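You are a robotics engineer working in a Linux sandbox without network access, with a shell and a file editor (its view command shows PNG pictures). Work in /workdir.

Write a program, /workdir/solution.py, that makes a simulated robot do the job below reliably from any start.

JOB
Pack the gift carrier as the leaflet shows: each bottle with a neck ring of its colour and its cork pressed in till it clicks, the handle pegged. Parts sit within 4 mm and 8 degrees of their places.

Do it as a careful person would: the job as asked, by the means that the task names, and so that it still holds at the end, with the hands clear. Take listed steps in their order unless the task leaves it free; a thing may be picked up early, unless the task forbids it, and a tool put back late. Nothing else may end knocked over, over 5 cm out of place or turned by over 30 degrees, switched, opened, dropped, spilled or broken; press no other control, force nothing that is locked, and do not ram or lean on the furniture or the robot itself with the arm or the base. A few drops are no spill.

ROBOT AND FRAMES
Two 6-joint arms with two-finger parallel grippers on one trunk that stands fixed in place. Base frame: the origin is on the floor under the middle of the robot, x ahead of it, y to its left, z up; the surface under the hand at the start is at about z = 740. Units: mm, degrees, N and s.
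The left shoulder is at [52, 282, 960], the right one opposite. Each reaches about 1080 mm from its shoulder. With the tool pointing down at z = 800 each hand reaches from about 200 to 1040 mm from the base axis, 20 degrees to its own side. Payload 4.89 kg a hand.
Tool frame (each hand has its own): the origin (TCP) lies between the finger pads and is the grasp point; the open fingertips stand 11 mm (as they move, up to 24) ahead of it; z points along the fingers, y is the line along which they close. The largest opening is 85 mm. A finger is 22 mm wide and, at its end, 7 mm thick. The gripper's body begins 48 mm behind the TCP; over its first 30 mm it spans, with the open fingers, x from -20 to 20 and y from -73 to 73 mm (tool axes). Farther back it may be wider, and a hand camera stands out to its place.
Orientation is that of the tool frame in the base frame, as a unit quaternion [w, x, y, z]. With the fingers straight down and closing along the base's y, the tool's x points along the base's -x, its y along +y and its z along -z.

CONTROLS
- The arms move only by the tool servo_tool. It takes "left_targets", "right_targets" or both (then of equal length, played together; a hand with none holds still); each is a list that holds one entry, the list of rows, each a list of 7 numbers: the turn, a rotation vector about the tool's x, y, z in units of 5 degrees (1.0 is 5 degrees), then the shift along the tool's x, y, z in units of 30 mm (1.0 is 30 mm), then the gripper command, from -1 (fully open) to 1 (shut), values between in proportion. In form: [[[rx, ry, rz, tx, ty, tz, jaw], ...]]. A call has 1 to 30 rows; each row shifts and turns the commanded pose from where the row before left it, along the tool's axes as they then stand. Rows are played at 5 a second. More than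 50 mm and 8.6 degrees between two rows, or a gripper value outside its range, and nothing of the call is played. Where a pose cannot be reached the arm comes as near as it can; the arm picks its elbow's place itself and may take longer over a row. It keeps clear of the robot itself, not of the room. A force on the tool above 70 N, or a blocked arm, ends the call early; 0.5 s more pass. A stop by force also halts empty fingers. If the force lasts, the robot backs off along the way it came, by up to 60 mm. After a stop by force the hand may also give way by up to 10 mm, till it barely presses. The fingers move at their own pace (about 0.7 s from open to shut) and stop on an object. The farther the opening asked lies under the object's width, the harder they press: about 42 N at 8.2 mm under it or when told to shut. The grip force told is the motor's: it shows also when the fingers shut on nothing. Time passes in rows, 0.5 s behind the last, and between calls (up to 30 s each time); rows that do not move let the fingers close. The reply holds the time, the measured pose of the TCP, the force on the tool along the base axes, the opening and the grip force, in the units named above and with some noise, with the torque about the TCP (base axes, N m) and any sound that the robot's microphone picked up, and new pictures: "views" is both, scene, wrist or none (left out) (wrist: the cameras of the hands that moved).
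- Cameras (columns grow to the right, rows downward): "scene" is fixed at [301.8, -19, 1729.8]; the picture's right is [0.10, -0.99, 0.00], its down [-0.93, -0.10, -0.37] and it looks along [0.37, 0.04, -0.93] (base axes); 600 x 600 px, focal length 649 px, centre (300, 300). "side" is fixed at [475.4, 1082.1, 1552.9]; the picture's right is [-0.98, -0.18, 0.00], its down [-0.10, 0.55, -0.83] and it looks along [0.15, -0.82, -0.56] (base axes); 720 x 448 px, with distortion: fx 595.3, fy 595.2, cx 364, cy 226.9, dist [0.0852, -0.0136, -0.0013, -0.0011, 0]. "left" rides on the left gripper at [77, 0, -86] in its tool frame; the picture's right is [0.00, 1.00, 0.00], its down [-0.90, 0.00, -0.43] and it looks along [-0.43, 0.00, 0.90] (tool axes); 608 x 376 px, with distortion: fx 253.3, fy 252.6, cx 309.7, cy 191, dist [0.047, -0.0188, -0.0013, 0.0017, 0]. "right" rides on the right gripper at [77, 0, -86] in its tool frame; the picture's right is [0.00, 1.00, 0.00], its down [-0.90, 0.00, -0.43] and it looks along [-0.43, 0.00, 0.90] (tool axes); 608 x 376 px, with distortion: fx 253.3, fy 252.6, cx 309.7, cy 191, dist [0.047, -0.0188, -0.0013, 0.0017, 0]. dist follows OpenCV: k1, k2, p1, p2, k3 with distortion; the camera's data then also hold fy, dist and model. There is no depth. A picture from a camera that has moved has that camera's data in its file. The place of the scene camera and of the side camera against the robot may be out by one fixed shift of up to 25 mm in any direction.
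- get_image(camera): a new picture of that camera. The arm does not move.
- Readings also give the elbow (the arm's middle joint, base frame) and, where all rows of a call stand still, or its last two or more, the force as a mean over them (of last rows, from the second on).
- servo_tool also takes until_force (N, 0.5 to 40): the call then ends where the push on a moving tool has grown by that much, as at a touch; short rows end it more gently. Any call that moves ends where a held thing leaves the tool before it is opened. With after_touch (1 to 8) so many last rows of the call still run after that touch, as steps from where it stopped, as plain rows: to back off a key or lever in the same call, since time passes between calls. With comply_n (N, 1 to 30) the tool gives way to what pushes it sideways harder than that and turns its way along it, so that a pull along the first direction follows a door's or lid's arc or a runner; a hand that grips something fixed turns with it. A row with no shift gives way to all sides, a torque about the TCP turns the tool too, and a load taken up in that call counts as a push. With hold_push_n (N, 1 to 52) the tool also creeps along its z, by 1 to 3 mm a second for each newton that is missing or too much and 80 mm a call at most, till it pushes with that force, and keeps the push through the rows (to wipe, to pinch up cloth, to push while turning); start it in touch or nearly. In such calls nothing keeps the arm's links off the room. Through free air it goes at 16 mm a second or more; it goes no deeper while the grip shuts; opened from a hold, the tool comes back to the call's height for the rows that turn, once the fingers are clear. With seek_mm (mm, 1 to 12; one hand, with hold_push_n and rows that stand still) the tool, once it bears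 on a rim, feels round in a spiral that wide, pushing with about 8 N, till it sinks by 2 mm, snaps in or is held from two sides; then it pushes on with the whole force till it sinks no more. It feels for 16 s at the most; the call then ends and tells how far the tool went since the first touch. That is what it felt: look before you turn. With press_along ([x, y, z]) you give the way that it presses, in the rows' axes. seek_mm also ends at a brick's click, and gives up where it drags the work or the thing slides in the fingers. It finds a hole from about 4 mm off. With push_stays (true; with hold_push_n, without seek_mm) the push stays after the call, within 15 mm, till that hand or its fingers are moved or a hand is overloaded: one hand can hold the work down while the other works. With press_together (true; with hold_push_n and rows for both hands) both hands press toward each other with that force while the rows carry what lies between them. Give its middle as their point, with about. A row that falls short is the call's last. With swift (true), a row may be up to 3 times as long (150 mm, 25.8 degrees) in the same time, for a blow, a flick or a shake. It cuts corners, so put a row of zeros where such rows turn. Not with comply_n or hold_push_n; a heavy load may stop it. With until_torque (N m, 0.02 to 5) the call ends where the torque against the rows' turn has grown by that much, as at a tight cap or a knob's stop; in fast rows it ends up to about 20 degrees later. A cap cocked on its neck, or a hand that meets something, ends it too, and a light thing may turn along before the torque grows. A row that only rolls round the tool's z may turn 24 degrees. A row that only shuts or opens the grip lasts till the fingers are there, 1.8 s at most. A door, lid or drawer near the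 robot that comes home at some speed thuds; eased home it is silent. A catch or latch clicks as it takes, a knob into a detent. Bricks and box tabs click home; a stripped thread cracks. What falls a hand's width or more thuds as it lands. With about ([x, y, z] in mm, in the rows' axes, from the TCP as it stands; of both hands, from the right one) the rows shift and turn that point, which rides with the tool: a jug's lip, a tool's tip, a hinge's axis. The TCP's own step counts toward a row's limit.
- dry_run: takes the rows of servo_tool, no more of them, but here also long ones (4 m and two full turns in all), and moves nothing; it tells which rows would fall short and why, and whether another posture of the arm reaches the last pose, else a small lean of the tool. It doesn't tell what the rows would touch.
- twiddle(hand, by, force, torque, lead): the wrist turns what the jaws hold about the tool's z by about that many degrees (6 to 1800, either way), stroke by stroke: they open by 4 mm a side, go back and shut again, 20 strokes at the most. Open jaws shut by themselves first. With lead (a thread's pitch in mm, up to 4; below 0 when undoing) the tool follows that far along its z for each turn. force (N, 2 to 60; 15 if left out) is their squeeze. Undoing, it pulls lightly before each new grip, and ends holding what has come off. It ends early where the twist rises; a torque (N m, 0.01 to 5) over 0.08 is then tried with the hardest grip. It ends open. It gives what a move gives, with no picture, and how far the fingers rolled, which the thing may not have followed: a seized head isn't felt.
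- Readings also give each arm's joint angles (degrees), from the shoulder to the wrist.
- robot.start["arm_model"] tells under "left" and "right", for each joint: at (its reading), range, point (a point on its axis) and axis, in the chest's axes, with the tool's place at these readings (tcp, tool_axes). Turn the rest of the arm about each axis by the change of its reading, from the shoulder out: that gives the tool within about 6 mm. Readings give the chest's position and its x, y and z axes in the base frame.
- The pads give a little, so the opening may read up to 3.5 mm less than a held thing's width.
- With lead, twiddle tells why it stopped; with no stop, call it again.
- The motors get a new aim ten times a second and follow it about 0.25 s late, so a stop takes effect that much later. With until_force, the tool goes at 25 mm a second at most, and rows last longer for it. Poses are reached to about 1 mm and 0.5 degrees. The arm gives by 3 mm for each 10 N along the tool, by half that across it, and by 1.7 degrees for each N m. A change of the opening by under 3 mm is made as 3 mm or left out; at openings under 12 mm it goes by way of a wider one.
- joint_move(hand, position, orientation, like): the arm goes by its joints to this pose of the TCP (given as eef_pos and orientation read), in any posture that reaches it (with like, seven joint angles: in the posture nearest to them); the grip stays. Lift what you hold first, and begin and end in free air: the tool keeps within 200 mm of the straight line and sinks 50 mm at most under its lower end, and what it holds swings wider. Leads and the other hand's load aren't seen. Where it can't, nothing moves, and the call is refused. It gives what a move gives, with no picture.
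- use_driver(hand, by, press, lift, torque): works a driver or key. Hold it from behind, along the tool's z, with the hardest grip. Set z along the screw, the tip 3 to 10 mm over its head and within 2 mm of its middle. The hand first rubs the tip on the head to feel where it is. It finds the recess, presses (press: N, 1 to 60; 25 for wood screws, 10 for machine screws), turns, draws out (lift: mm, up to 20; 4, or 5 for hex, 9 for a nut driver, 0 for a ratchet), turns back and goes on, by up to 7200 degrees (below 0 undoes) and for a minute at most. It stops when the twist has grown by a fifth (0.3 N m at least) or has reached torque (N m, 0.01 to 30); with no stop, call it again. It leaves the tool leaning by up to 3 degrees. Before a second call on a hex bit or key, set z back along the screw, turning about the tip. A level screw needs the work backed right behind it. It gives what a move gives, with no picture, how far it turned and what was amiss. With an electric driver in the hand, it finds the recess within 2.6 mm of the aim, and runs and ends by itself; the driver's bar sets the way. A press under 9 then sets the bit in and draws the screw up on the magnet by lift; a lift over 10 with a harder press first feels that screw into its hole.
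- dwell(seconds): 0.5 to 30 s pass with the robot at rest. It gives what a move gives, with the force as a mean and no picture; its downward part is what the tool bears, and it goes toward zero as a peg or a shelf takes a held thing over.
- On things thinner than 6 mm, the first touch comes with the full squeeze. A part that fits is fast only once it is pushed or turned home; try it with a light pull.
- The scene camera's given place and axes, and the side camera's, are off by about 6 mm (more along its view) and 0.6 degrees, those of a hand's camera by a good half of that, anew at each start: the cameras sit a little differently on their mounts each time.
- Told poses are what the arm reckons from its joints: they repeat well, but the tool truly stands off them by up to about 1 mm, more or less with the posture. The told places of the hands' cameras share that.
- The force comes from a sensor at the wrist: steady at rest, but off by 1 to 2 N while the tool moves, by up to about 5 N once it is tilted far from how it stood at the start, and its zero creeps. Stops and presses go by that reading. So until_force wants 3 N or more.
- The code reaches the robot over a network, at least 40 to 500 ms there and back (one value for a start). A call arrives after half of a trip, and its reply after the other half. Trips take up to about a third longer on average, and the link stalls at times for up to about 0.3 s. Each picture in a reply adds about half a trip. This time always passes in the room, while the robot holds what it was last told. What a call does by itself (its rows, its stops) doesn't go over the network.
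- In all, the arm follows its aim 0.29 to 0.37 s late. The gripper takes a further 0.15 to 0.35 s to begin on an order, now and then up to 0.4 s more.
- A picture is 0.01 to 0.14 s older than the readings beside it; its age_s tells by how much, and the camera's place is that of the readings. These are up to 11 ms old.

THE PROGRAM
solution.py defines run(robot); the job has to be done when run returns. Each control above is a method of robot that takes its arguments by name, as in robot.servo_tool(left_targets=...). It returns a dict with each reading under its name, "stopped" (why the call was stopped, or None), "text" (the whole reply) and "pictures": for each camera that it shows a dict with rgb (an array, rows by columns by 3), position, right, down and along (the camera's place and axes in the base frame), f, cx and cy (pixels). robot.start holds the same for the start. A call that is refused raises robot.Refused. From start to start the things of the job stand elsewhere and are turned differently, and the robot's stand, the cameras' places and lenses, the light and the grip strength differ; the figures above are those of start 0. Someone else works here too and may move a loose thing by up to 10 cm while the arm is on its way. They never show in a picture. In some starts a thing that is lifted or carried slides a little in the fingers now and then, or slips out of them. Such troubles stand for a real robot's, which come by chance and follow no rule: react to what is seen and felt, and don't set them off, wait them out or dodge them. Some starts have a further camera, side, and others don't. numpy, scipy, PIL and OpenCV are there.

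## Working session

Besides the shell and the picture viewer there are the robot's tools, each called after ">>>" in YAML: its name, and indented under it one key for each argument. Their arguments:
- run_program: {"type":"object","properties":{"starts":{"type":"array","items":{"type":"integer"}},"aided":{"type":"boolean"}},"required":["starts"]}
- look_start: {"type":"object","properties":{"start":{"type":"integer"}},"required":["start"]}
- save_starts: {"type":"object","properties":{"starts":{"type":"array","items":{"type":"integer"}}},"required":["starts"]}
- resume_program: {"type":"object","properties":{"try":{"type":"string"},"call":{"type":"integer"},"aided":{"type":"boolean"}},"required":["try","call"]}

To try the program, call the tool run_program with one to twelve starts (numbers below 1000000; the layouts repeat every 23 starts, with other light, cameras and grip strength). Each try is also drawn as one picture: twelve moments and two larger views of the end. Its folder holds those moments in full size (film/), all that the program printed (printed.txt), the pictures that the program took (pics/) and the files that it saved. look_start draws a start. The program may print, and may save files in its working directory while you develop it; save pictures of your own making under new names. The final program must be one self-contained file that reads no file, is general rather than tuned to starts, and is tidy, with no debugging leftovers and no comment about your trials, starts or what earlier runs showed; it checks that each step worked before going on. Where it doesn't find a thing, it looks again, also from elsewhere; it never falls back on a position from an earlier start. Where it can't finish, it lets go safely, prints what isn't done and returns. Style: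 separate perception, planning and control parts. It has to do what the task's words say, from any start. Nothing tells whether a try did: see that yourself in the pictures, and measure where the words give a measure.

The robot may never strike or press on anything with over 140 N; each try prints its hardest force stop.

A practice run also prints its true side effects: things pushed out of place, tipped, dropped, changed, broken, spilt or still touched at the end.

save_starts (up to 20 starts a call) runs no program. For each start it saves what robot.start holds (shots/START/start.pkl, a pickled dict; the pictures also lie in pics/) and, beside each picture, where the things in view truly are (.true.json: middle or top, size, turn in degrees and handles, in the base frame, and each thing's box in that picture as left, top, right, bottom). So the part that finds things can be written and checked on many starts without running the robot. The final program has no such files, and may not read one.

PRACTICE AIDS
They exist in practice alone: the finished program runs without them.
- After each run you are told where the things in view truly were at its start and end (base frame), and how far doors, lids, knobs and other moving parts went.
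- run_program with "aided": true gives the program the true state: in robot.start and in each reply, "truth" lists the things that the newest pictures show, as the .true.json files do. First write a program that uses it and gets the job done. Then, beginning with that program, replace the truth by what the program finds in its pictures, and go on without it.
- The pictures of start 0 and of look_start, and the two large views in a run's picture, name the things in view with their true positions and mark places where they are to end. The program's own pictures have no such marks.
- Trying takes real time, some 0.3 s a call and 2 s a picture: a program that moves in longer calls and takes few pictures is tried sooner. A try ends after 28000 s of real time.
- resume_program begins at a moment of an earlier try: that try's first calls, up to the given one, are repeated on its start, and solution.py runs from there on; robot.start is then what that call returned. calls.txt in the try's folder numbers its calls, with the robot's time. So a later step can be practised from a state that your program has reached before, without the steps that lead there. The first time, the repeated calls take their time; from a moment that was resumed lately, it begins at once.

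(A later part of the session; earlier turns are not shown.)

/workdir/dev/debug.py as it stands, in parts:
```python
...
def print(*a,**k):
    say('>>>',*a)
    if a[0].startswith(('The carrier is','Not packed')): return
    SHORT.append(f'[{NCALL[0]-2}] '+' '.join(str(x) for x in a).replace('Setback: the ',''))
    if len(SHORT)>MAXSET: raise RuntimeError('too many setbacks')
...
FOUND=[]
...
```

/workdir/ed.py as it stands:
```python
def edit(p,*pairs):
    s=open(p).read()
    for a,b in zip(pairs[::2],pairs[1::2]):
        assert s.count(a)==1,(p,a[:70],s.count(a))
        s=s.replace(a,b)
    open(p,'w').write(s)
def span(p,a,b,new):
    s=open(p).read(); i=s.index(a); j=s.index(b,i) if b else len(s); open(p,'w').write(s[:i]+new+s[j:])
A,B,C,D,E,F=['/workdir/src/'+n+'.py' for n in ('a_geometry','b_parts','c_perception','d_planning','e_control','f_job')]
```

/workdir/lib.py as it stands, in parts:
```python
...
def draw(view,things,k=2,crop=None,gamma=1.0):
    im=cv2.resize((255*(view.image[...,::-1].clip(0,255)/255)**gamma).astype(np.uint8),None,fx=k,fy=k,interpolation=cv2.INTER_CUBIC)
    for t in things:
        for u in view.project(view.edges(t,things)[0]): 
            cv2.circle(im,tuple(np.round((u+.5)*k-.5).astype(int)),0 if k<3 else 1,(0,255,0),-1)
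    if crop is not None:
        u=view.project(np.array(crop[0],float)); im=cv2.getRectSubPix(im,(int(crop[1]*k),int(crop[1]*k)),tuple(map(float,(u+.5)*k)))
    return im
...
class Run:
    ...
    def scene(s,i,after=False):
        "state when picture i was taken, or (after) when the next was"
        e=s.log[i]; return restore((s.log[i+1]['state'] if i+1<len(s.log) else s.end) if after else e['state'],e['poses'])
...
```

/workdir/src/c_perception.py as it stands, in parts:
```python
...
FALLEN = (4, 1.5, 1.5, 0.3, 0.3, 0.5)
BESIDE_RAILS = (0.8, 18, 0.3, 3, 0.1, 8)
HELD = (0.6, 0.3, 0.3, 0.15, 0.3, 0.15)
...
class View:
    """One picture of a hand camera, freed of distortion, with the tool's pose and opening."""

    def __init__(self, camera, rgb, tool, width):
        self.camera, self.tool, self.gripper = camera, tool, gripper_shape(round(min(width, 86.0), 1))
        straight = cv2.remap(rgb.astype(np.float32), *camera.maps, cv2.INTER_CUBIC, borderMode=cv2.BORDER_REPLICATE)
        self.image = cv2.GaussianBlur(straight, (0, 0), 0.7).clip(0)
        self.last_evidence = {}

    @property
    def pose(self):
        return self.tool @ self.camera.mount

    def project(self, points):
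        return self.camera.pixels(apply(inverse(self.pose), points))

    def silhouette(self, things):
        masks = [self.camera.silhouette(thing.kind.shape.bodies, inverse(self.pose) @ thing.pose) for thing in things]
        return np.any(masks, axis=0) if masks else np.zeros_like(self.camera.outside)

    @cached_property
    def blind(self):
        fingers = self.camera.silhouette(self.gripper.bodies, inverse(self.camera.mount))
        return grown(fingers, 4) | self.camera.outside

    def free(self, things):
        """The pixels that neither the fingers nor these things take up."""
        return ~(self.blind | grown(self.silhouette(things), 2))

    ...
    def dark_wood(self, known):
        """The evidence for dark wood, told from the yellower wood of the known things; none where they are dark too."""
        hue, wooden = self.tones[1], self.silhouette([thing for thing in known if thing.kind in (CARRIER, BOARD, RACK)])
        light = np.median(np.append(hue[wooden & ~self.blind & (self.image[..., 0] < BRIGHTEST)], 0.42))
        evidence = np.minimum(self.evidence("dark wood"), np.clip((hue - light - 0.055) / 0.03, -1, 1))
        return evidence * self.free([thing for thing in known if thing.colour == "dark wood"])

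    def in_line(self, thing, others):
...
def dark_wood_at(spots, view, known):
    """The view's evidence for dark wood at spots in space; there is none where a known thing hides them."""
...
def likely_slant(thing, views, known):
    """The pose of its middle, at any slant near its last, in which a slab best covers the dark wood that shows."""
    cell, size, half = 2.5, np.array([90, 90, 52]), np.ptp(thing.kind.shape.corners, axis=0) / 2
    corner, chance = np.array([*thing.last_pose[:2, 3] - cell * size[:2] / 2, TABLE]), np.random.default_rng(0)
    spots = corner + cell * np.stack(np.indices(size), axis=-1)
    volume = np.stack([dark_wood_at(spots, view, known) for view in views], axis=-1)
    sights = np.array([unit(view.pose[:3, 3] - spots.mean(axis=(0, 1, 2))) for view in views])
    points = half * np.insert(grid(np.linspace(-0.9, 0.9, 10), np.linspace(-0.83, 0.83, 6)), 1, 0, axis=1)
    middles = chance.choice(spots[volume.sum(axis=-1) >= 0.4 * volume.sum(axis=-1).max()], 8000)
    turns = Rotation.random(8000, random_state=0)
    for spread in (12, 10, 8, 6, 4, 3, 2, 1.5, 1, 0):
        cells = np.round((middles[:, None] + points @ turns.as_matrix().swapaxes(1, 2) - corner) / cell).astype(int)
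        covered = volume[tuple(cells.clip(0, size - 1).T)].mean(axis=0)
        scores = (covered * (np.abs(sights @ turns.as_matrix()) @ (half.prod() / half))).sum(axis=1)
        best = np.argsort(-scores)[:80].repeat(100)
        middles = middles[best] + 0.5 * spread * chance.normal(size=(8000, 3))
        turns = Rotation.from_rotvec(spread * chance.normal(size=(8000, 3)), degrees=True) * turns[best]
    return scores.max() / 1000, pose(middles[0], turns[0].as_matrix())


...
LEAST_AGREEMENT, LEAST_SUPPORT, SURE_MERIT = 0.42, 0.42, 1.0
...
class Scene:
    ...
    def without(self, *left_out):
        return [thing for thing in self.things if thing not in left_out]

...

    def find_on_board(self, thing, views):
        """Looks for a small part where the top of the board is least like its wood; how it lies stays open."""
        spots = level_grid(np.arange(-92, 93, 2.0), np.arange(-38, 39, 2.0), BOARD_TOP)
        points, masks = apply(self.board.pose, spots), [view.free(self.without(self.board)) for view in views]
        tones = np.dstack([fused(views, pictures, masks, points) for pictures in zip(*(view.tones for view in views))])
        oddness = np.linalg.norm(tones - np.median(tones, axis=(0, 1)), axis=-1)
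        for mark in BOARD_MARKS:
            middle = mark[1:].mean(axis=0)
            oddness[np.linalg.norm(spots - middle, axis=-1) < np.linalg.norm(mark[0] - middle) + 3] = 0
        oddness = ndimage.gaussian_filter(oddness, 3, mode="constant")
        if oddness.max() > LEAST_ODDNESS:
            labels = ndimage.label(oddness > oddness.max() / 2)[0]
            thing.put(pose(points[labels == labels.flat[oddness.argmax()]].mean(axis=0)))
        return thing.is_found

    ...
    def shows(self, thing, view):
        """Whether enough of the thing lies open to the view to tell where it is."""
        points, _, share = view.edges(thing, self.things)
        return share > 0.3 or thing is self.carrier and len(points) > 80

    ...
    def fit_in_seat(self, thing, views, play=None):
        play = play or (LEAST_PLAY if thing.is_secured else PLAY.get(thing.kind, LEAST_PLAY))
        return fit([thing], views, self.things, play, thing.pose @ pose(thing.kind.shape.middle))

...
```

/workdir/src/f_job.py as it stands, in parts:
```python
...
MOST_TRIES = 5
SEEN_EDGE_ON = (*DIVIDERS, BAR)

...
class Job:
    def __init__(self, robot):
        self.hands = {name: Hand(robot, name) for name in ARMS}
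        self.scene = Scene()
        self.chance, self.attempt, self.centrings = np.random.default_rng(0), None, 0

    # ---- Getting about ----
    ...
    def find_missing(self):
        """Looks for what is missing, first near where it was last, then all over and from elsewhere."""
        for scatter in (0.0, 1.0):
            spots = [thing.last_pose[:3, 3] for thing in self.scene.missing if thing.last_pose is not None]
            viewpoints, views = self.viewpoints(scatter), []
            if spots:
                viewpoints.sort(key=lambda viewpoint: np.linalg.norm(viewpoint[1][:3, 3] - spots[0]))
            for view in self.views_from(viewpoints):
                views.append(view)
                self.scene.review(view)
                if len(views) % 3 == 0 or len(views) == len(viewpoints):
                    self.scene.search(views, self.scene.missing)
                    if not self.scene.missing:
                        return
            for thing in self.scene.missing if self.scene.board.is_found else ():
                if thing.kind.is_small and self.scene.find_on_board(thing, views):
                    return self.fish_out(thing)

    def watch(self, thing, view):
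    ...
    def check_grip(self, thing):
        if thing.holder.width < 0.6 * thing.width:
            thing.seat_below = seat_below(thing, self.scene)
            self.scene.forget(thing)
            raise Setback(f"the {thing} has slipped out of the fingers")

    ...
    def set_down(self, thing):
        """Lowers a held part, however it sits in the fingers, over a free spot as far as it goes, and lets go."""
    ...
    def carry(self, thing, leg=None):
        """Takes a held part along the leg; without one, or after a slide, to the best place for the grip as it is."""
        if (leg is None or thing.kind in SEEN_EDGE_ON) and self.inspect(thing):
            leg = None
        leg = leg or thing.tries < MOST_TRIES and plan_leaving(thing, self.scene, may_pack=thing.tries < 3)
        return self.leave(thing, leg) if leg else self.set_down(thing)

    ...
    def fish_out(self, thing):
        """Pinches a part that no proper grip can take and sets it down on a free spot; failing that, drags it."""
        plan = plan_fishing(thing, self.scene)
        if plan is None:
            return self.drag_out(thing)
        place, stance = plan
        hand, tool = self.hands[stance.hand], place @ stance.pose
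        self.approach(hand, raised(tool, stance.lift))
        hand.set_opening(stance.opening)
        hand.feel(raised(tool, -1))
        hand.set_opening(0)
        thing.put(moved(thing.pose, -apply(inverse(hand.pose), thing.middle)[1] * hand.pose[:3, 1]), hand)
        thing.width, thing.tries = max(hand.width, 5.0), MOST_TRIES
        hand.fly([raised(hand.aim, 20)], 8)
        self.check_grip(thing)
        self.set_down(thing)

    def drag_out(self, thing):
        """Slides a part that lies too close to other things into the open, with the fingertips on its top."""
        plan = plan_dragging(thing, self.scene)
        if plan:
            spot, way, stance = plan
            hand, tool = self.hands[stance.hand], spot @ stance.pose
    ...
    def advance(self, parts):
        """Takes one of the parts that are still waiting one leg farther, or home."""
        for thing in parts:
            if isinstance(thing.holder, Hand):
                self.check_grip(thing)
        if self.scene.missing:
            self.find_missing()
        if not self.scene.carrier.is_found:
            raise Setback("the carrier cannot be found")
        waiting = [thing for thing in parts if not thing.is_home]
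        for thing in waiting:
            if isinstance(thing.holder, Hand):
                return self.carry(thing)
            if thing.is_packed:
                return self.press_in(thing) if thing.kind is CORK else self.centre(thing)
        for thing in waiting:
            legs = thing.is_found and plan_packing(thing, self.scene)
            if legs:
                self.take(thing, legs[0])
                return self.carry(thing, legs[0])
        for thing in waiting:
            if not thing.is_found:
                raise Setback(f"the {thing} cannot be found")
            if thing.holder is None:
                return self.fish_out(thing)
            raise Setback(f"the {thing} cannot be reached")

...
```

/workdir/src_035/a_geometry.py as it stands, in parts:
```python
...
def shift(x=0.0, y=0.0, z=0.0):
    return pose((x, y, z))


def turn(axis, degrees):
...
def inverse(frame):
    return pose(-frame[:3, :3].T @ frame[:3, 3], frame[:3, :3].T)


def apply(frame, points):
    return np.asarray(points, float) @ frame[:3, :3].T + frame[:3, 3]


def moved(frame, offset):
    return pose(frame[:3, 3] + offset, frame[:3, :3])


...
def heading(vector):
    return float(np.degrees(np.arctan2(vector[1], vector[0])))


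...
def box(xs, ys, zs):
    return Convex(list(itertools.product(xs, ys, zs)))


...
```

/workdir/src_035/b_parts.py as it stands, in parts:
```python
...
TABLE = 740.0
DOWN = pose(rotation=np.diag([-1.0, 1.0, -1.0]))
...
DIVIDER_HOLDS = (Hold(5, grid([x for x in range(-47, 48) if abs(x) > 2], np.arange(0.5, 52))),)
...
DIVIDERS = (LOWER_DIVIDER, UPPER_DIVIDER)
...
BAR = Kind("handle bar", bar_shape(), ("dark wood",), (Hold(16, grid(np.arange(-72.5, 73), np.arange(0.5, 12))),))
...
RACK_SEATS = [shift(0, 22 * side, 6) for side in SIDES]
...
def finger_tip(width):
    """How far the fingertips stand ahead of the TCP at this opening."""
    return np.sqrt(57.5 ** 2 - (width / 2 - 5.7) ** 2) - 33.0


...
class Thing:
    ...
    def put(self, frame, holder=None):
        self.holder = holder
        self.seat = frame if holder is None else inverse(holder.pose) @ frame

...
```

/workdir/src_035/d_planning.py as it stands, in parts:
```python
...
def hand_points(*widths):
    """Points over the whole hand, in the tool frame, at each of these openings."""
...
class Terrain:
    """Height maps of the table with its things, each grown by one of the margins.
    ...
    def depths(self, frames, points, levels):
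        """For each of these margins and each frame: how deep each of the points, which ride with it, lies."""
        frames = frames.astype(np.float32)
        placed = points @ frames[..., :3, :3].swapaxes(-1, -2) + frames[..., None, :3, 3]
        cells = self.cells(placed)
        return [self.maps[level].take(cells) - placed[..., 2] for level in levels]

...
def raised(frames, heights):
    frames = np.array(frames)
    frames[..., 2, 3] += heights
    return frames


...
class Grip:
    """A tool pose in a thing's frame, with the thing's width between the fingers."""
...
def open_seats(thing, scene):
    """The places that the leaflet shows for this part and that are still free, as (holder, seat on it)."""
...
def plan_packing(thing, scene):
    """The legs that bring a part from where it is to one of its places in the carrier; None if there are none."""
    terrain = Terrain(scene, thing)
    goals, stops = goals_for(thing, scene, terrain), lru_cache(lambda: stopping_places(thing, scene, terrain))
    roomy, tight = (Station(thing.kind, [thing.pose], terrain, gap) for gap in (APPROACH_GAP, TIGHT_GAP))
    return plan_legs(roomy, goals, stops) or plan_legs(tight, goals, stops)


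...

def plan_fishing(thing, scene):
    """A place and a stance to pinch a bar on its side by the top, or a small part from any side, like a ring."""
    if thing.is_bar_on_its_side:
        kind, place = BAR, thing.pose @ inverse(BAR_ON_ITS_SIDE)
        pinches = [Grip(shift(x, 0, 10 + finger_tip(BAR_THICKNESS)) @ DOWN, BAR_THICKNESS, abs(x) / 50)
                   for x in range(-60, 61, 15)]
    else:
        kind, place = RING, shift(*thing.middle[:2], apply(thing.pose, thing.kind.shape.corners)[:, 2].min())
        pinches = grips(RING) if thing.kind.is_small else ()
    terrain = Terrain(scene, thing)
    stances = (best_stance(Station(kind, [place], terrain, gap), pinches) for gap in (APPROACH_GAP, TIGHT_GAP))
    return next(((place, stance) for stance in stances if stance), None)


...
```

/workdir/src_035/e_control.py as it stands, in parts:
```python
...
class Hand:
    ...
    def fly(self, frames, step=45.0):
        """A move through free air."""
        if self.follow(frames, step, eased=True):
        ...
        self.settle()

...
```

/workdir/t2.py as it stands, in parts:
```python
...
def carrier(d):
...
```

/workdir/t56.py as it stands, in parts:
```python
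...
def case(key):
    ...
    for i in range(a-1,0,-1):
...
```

```bash
cd /workdir && export OMP_NUM_THREADS=1 && python3 - <<'E'
from ed import *
edit(C,'''        return evidence * self.free([thing for thing in known if thing.colour == "dark wood"])
''','''        return evidence * self.free([thing for thing in known if thing.colour in ("dark wood", "paper")])
''','''    volume = np.stack([dark_wood_at(spots, view, known) for view in views], axis=-1)
''','''    volume = np.full((*size, len(views)), -1.0)
    volume[1:-1, 1:-1, 1:-1] = np.stack([dark_wood_at(spots[1:-1, 1:-1, 1:-1], view, known) for view in views], axis=-1)
''','''    corner, chance = np.array([*thing.last_pose[:2, 3] - cell * size[:2] / 2, TABLE]), np.random.default_rng(0)
''','''    corner, chance = np.array([*thing.last_pose[:2, 3] - cell * size[:2] / 2, TABLE - cell]), np.random.default_rng(0)
''','''    return scores.max() / 1000, pose(middles[0], turns[0].as_matrix())
''','''    return pose(middles[0], turns[0].as_matrix())
''','''    def find_on_board(self, thing, views):
''','''    def find_aslant(self, thing, views):
        """Looks, near where it fell, for a divider or the bar that leans on other things or is caught in them."""
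        middle, merits = likely_slant(thing, views, self.things), []
        for roll in (0, 180) if thing.kind in DIVIDERS else [-heading((middle[2, 2], middle[2, 1]))]:
            thing.put(middle @ turn("x", roll) @ pose(-thing.kind.shape.middle))
            edges = [self.fit_in_seat(thing, views, tuple(share * np.array(TUMBLED))) for share in (1, 0.5)]
            merits.append((edges[-1] + 0.02 * thing.pose[2, 2], thing.pose))
        merit, frame = max(merits, key=lambda merit: merit[0])
        thing.seat = frame if merit > LEAST_SUPPORT else None
        return thing.is_found

    def find_on_board(self, thing, views):
''','''BESIDE_RAILS =''','''TUMBLED = (3, 3, 3, 4, 4, 4)
BESIDE_RAILS =''')
edit(D,'''def plan_fishing(thing, scene):
    """A place and a stance to pinch a bar on its side by the top, or a small part from any side, like a ring."""
    if thing.is_bar_on_its_side:
''','''def top_pinches(divider):
    """An upright frame a little below the top of a leaning divider, and the pinches that take it there."""
    points = apply(divider.pose, np.insert(DIVIDER_HOLDS[0].contact, 1, 0, axis=1))
    level = points[np.abs(points[:, 2].max() - 9 - points[:, 2]) < 1]
    place = pose(level.mean(axis=0)) @ turn("z", heading(divider.pose[:3, 1]) - 90)
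    width, length = round(8 + 18 * abs(np.tan(np.radians(divider.lean)))), np.ptp(apply(inverse(place), level)[:, 0])
    return place, [Grip(shift(x, 0, -6) @ turn("y", tilt) @ DOWN @ shift(z=-finger_tip(width)), width,
                        abs(x) / 30 + abs(tilt) / 20)
                   for x in np.linspace(-0.3, 0.3, 7) * length for tilt in range(-30, 31, 10)]


def plan_fishing(thing, scene):
    """A place and a stance to pinch a leaning divider or a bar on its side by the top, or a small part like a ring."""
    if thing.kind in DIVIDERS and abs(thing.lean) < 65:
        kind, (place, pinches) = thing.kind, top_pinches(thing)
    elif thing.is_bar_on_its_side:
''')
edit(B,'''    @property
    def is_bar_on_its_side(self):
        return self.kind is BAR and abs(self.pose[2, 1]) > 0.9
''','''    @property
    def lean(self):
        """The angle by which its y axis rises."""
        return np.degrees(np.arcsin(self.pose[2, 1].clip(-1, 1)))

    @property
    def is_bar_on_its_side(self):
        return self.kind is BAR and abs(self.lean) > 65
''')
edit(F,'''        """Pinches a part that no proper grip can take and sets it down on a free spot; failing that, drags it."""
''','''        """Pinches a part that no proper grip can take; failing that, drags it.

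        The pinch rights a divider, which can then go on; any other part is set down on a free spot.
        """
''','''        thing.put(moved(thing.pose, -apply(inverse(hand.pose), thing.middle)[1] * hand.pose[:3, 1]), hand)
        thing.width, thing.tries = max(hand.width, 5.0), MOST_TRIES
        hand.fly([raised(hand.aim, 20)], 8)
        self.check_grip(thing)
        self.set_down(thing)
''','''        thing.width, thing.tries = max(hand.width, 5.0), MOST_TRIES
        if thing.kind in DIVIDERS:
            thing.put(place @ turn("x", -thing.lean) @ inverse(place) @ thing.pose)
            thing.width, thing.tries = DIVIDER_HOLDS[0].width, 0
        thing.put(moved(thing.pose, -apply(inverse(hand.pose), thing.middle)[1] * hand.pose[:3, 1]), hand)
        hand.fly([raised(hand.aim, 20)], 8)
        self.check_grip(thing)
        if thing.kind not in DIVIDERS:
            self.set_down(thing)
''','''            for thing in self.scene.missing if self.scene.board.is_found else ():
                if thing.kind.is_small and self.scene.find_on_board(thing, views):
                    return self.fish_out(thing)
''','''            for thing in self.scene.missing:
                if thing.kind in SLABS and thing.last_pose is not None and self.scene.find_aslant(thing, views):
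                    return
                if thing.kind.is_small and self.scene.board.is_found and self.scene.find_on_board(thing, views):
                    return self.fish_out(thing)
''','SEEN_EDGE_ON = (*DIVIDERS, BAR)','SLABS = (*DIVIDERS, BAR)',
'''        """Takes a held part along the leg; without one, or after a slide, to the best place for the grip as it is."""
        if (leg is None or thing.kind in SEEN_EDGE_ON) and''','''        """Takes a held part along the leg; without one, or after a slide, to the best place for the grip as it is.

        A slab is always inspected, since the hand's own camera sees it edge on.
        """
        if (leg is None or thing.kind in SLABS) and''',
'''        if self.scene.missing:
            self.find_missing()
''','''        if any(thing in (*parts, self.scene.carrier) or thing not in self.sought for thing in self.scene.missing):
            self.find_missing()
            self.sought = self.scene.missing
''','''        self.chance, self.attempt, self.centrings = np.random.default_rng(0), None, 0
''','''        self.chance, self.attempt, self.centrings, self.sought = np.random.default_rng(0), None, 0, []
''')
E
cat > t58.py <<'E'
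from t56 import *
for key in sys.argv[1:]:
    sc,t,views,T=case(key); t0=time.time(); seat=''
    for h,s in (open_seats(t,sc) if key not in('145r','145s') else [(sc.rack,q) for q in RACK_SEATS]):
        for n in (3,6):
            t.holder,t.seat=h,s; V=[v for v in views[:n] if sc.shows(t,v)]
            seat+=' %d:%.2f'%(len(V),sc.fit_in_seat(t,V,FALLEN) if V else -1)
    t.holder=t.seat=None
    ok=sc.find_aslant(t,views)
    if not ok: print(key,'NOT FOUND'); continue
    u=min(T,key=lambda u:np.linalg.norm(u[0]-t.middle),default=None); sc.table=box((380,1250),(-650,750),(0,2000))
    legs=plan_packing(t,sc); fish=plan_fishing(t,sc)
    print(key,'seat',seat,t.middle.round(),'yaw %.0f tilt %.0f lean %.0f'%(heading(t.pose[:3,0]),np.degrees(np.arccos(t.pose[2,2])),t.lean),u,'legs',legs and [(l.width,round(l.cost,1)) for l in legs],'fish',fish and (fish[1].opening,fish[1].pose[:3,3].round(),fish[1].pose[2,2].round(2)),'%.0fs'%(time.time()-t0),flush=True)
E
(python3 t58.py 141 142 150 152 154 145r 145s 128 > o1.txt 2>&1 &  python3 t58.py 140 144 145 146 148 149 153 157 > o2.txt 2>&1; wait); cat o1.txt o2.txt | sed 's/np.float64//g; s/array//g'
```

```text
141 seat  3:0.20 5:0.21 [822. 263. 767.] yaw 124 tilt 49 lean 49 ((821.0, 262.0, 767.0), 124.0, 48) legs None fish None 9s
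142 seat  2:0.15 5:0.18 [846. -30. 771.] yaw 140 tilt 95 lean 66 ((847.0, -32.0, 773.0), -39.0, 94) legs None fish None 10s
150 seat  2:0.22 3:0.21 [774.  91. 764.] yaw -54 tilt 49 lean -49 ((774.0, 89.0, 767.0), -55.0, 48) legs None fish None 10s
152 seat  3:0.24 6:0.21 [765.  50. 766.] yaw -86 tilt 47 lean 47 ((764.0, 51.0, 767.0), 94.0, 48) legs None fish None 10s
154 NOT FOUND
145r seat  2:0.30 4:0.37 2:0.59 4:0.55 [638. 327. 778.] yaw -70 tilt 8 lean 1 ((637.0, 326.0, 778.0), -69.0, 8) legs [(5, (3.6))] fish (24.0, ([ 0.,  0., 18.]), (-1.0)) 4s
145s seat  2:0.30 4:0.37 2:0.59 4:0.55 [637. 327. 778.] yaw 110 tilt 8 lean -1 ((637.0, 326.0, 778.0), -69.0, 8) legs [(5, (3.6))] fish (24.0, ([ 0.,  0., 18.]), (-1.0)) 5s
128 seat  3:0.18 5:0.18 [939. 178. 772.] yaw 139 tilt 30 lean 30 ((939.0, 177.0, 771.0), 138.0, 30) legs None fish (34.0, ([ 0.,  0., 18.]), (-1.0)) 10s
140 seat  3:0.21 5:0.17 [849. 146. 802.] yaw 3 tilt 17 lean -1 ((850.0, 146.0, 802.0), 3.0, 162) legs [(5, (4.2))] fish (24.0, ([-15.,   0.,  18.]), (-0.98)) 6s
144 seat  3:0.28 6:0.34 [797.   6. 803.] yaw 2 tilt 19 lean 0 ((797.0, 6.0, 801.0), -178.0, 162) legs [(5, (4.3))] fish (24.0, ([-14.,   0.,  18.]), (-0.98)) 5s
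145 seat  3:0.27 5:0.24 [622. 128. 811.] yaw 111 tilt 50 lean -1 ((622.0, 129.0, 811.0), -69.0, 131) legs [(5, (3.9))] fish (24.0, ([ 0.,  0., 18.]), (-1.0)) 5s
146 seat  3:0.26 6:0.27 [806.   9. 804.] yaw -180 tilt 17 lean -1 ((806.0, 9.0, 802.0), -179.0, 162) legs [(5, (4.1))] fish (24.0, ([15.,  0., 18.]), (-0.98)) 5s
148 NOT FOUND
149 seat  3:0.29 4:0.33 [593.  53. 804.] yaw 42 tilt 163 lean 0 ((593.0, 54.0, 801.0), 42.0, 162) legs None fish (24.0, ([-15.,   0.,  18.]), (-0.98)) 9s
153 seat  3:0.42 6:0.31 [827. 109. 802.] yaw -170 tilt 18 lean -0 ((827.0, 108.0, 802.0), -170.0, 162) legs [(5, (3.0))] fish (24.0, ([11.,  0., 18.]), (-0.98)) 5s
157 seat  3:0.29 6:0.26 [798. 176. 774.] yaw 17 tilt 1 lean -1 None legs [(5, (4.2))] fish None 5s
```

```bash
cd /workdir && export OMP_NUM_THREADS=1 && cat > t59.py <<'E'
from t56 import *
sc,t,views,T=case('141'); sc.find_aslant(t,views); ter=Terrain(sc,t); place,P=top_pinches(t); print(P[0].width,apply(inverse(sc.carrier.pose),place[:3,3]))
for op in (22,26,30,36,44):
    res=[]
    for g in P:
        for s in t.kind.symmetries:
            tool=place@s@g.pose; pts=hand_points(op); d=ter.depths(tool[None],pts,[0])[0][0]
            res.append(((d>0).sum(),g.pose[0,3].round(),round(np.degrees(np.arcsin(g.pose[2,0]))),pts[d>0].mean(0).round() if (d>0).any() else 0))
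    print(op,sorted(res,key=lambda r:r[0])[:4])
for key in ('154','148'):
    sc,t,views,T=case(key); f=likely_slant(t,views,sc.things); print(key,f[:3,3],sc.carrier.pose[:3,3],[ (str(x),x.middle.round()) for x in sc.things if np.linalg.norm(x.middle-f[:3,3])<110])
    t.put(f@pose(-t.kind.shape.middle)); o=[]
    for v in views:
        u=v.project(sc.carrier.middle-(0,0,50)); o+=[cv2.getRectSubPix(im,(220,220),tuple(map(float,u))) for im in (draw(v,[t],1),cv2.cvtColor(((v.dark_wood(sc.without(t))+1)*127).astype(np.uint8),cv2.COLOR_GRAY2BGR))]
    cv2.imwrite(f'v/{key}.png',np.hstack(o[:10]))
cv2.imwrite('v/a.png',np.vstack([cv2.imread(f'v/{k}.png') for k in ('154','148')]))
E
python3 t59.py | sed 's/np.float64//g; s/np.int64//g; s/array//g; s/, dtype=float32//g'
```

```text
29 [ 5.64 -7.61 34.3 ]
22 [((0), (0.0), 0, 0), ((1), (15.0), -10, ([  20.,   35., -104.])), ((5), (0.0), 0, ([ -48.,  -17., -102.])), ((9), (-15.0), 10, ([ -42.,  -19., -105.]))]
26 [((1), (15.0), -10, ([  20.,   35., -104.])), ((3), (0.0), 0, ([ 14.,  45., -36.])), ((8), (0.0), 0, ([-35., -28., -77.])), ((9), (-15.0), 10, ([ -42.,  -19., -105.]))]
30 [((1), (15.0), -10, ([  20.,   35., -104.])), ((5), (0.0), 0, ([ 14.,  46., -29.])), ((9), (-15.0), 10, ([ -42.,  -19., -105.])), ((10), (0.0), 0, ([-31., -31., -66.]))]
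36 [((4), (15.0), -10, ([ -3.,  11., -28.])), ((5), (0.0), 0, ([ 14.,  47., -30.])), ((10), (0.0), 0, ([-31., -32., -66.])), ((10), (5.0), -10, ([-23.,  -3., -65.]))]
44 [((5), (0.0), 0, ([ 14.,  49., -28.])), ((10), (0.0), 0, ([-31., -33., -65.])), ((15), (5.0), -10, ([-14.,   2., -61.])), ((16), (-5.0), 10, ([ 19.,  -1., -64.]))]
154 [837.91 219.51 767.23] [844.51 222.35 739.94] [('carrier', ([845., 222., 828.]))]
148 [894.57 112.71 793.74] [890.89 117.73 739.77] [('carrier', ([891., 118., 828.])), ('red bottle', ([850.,  14., 800.])), ('slot-up divider', ([890., 117., 774.]))]
```

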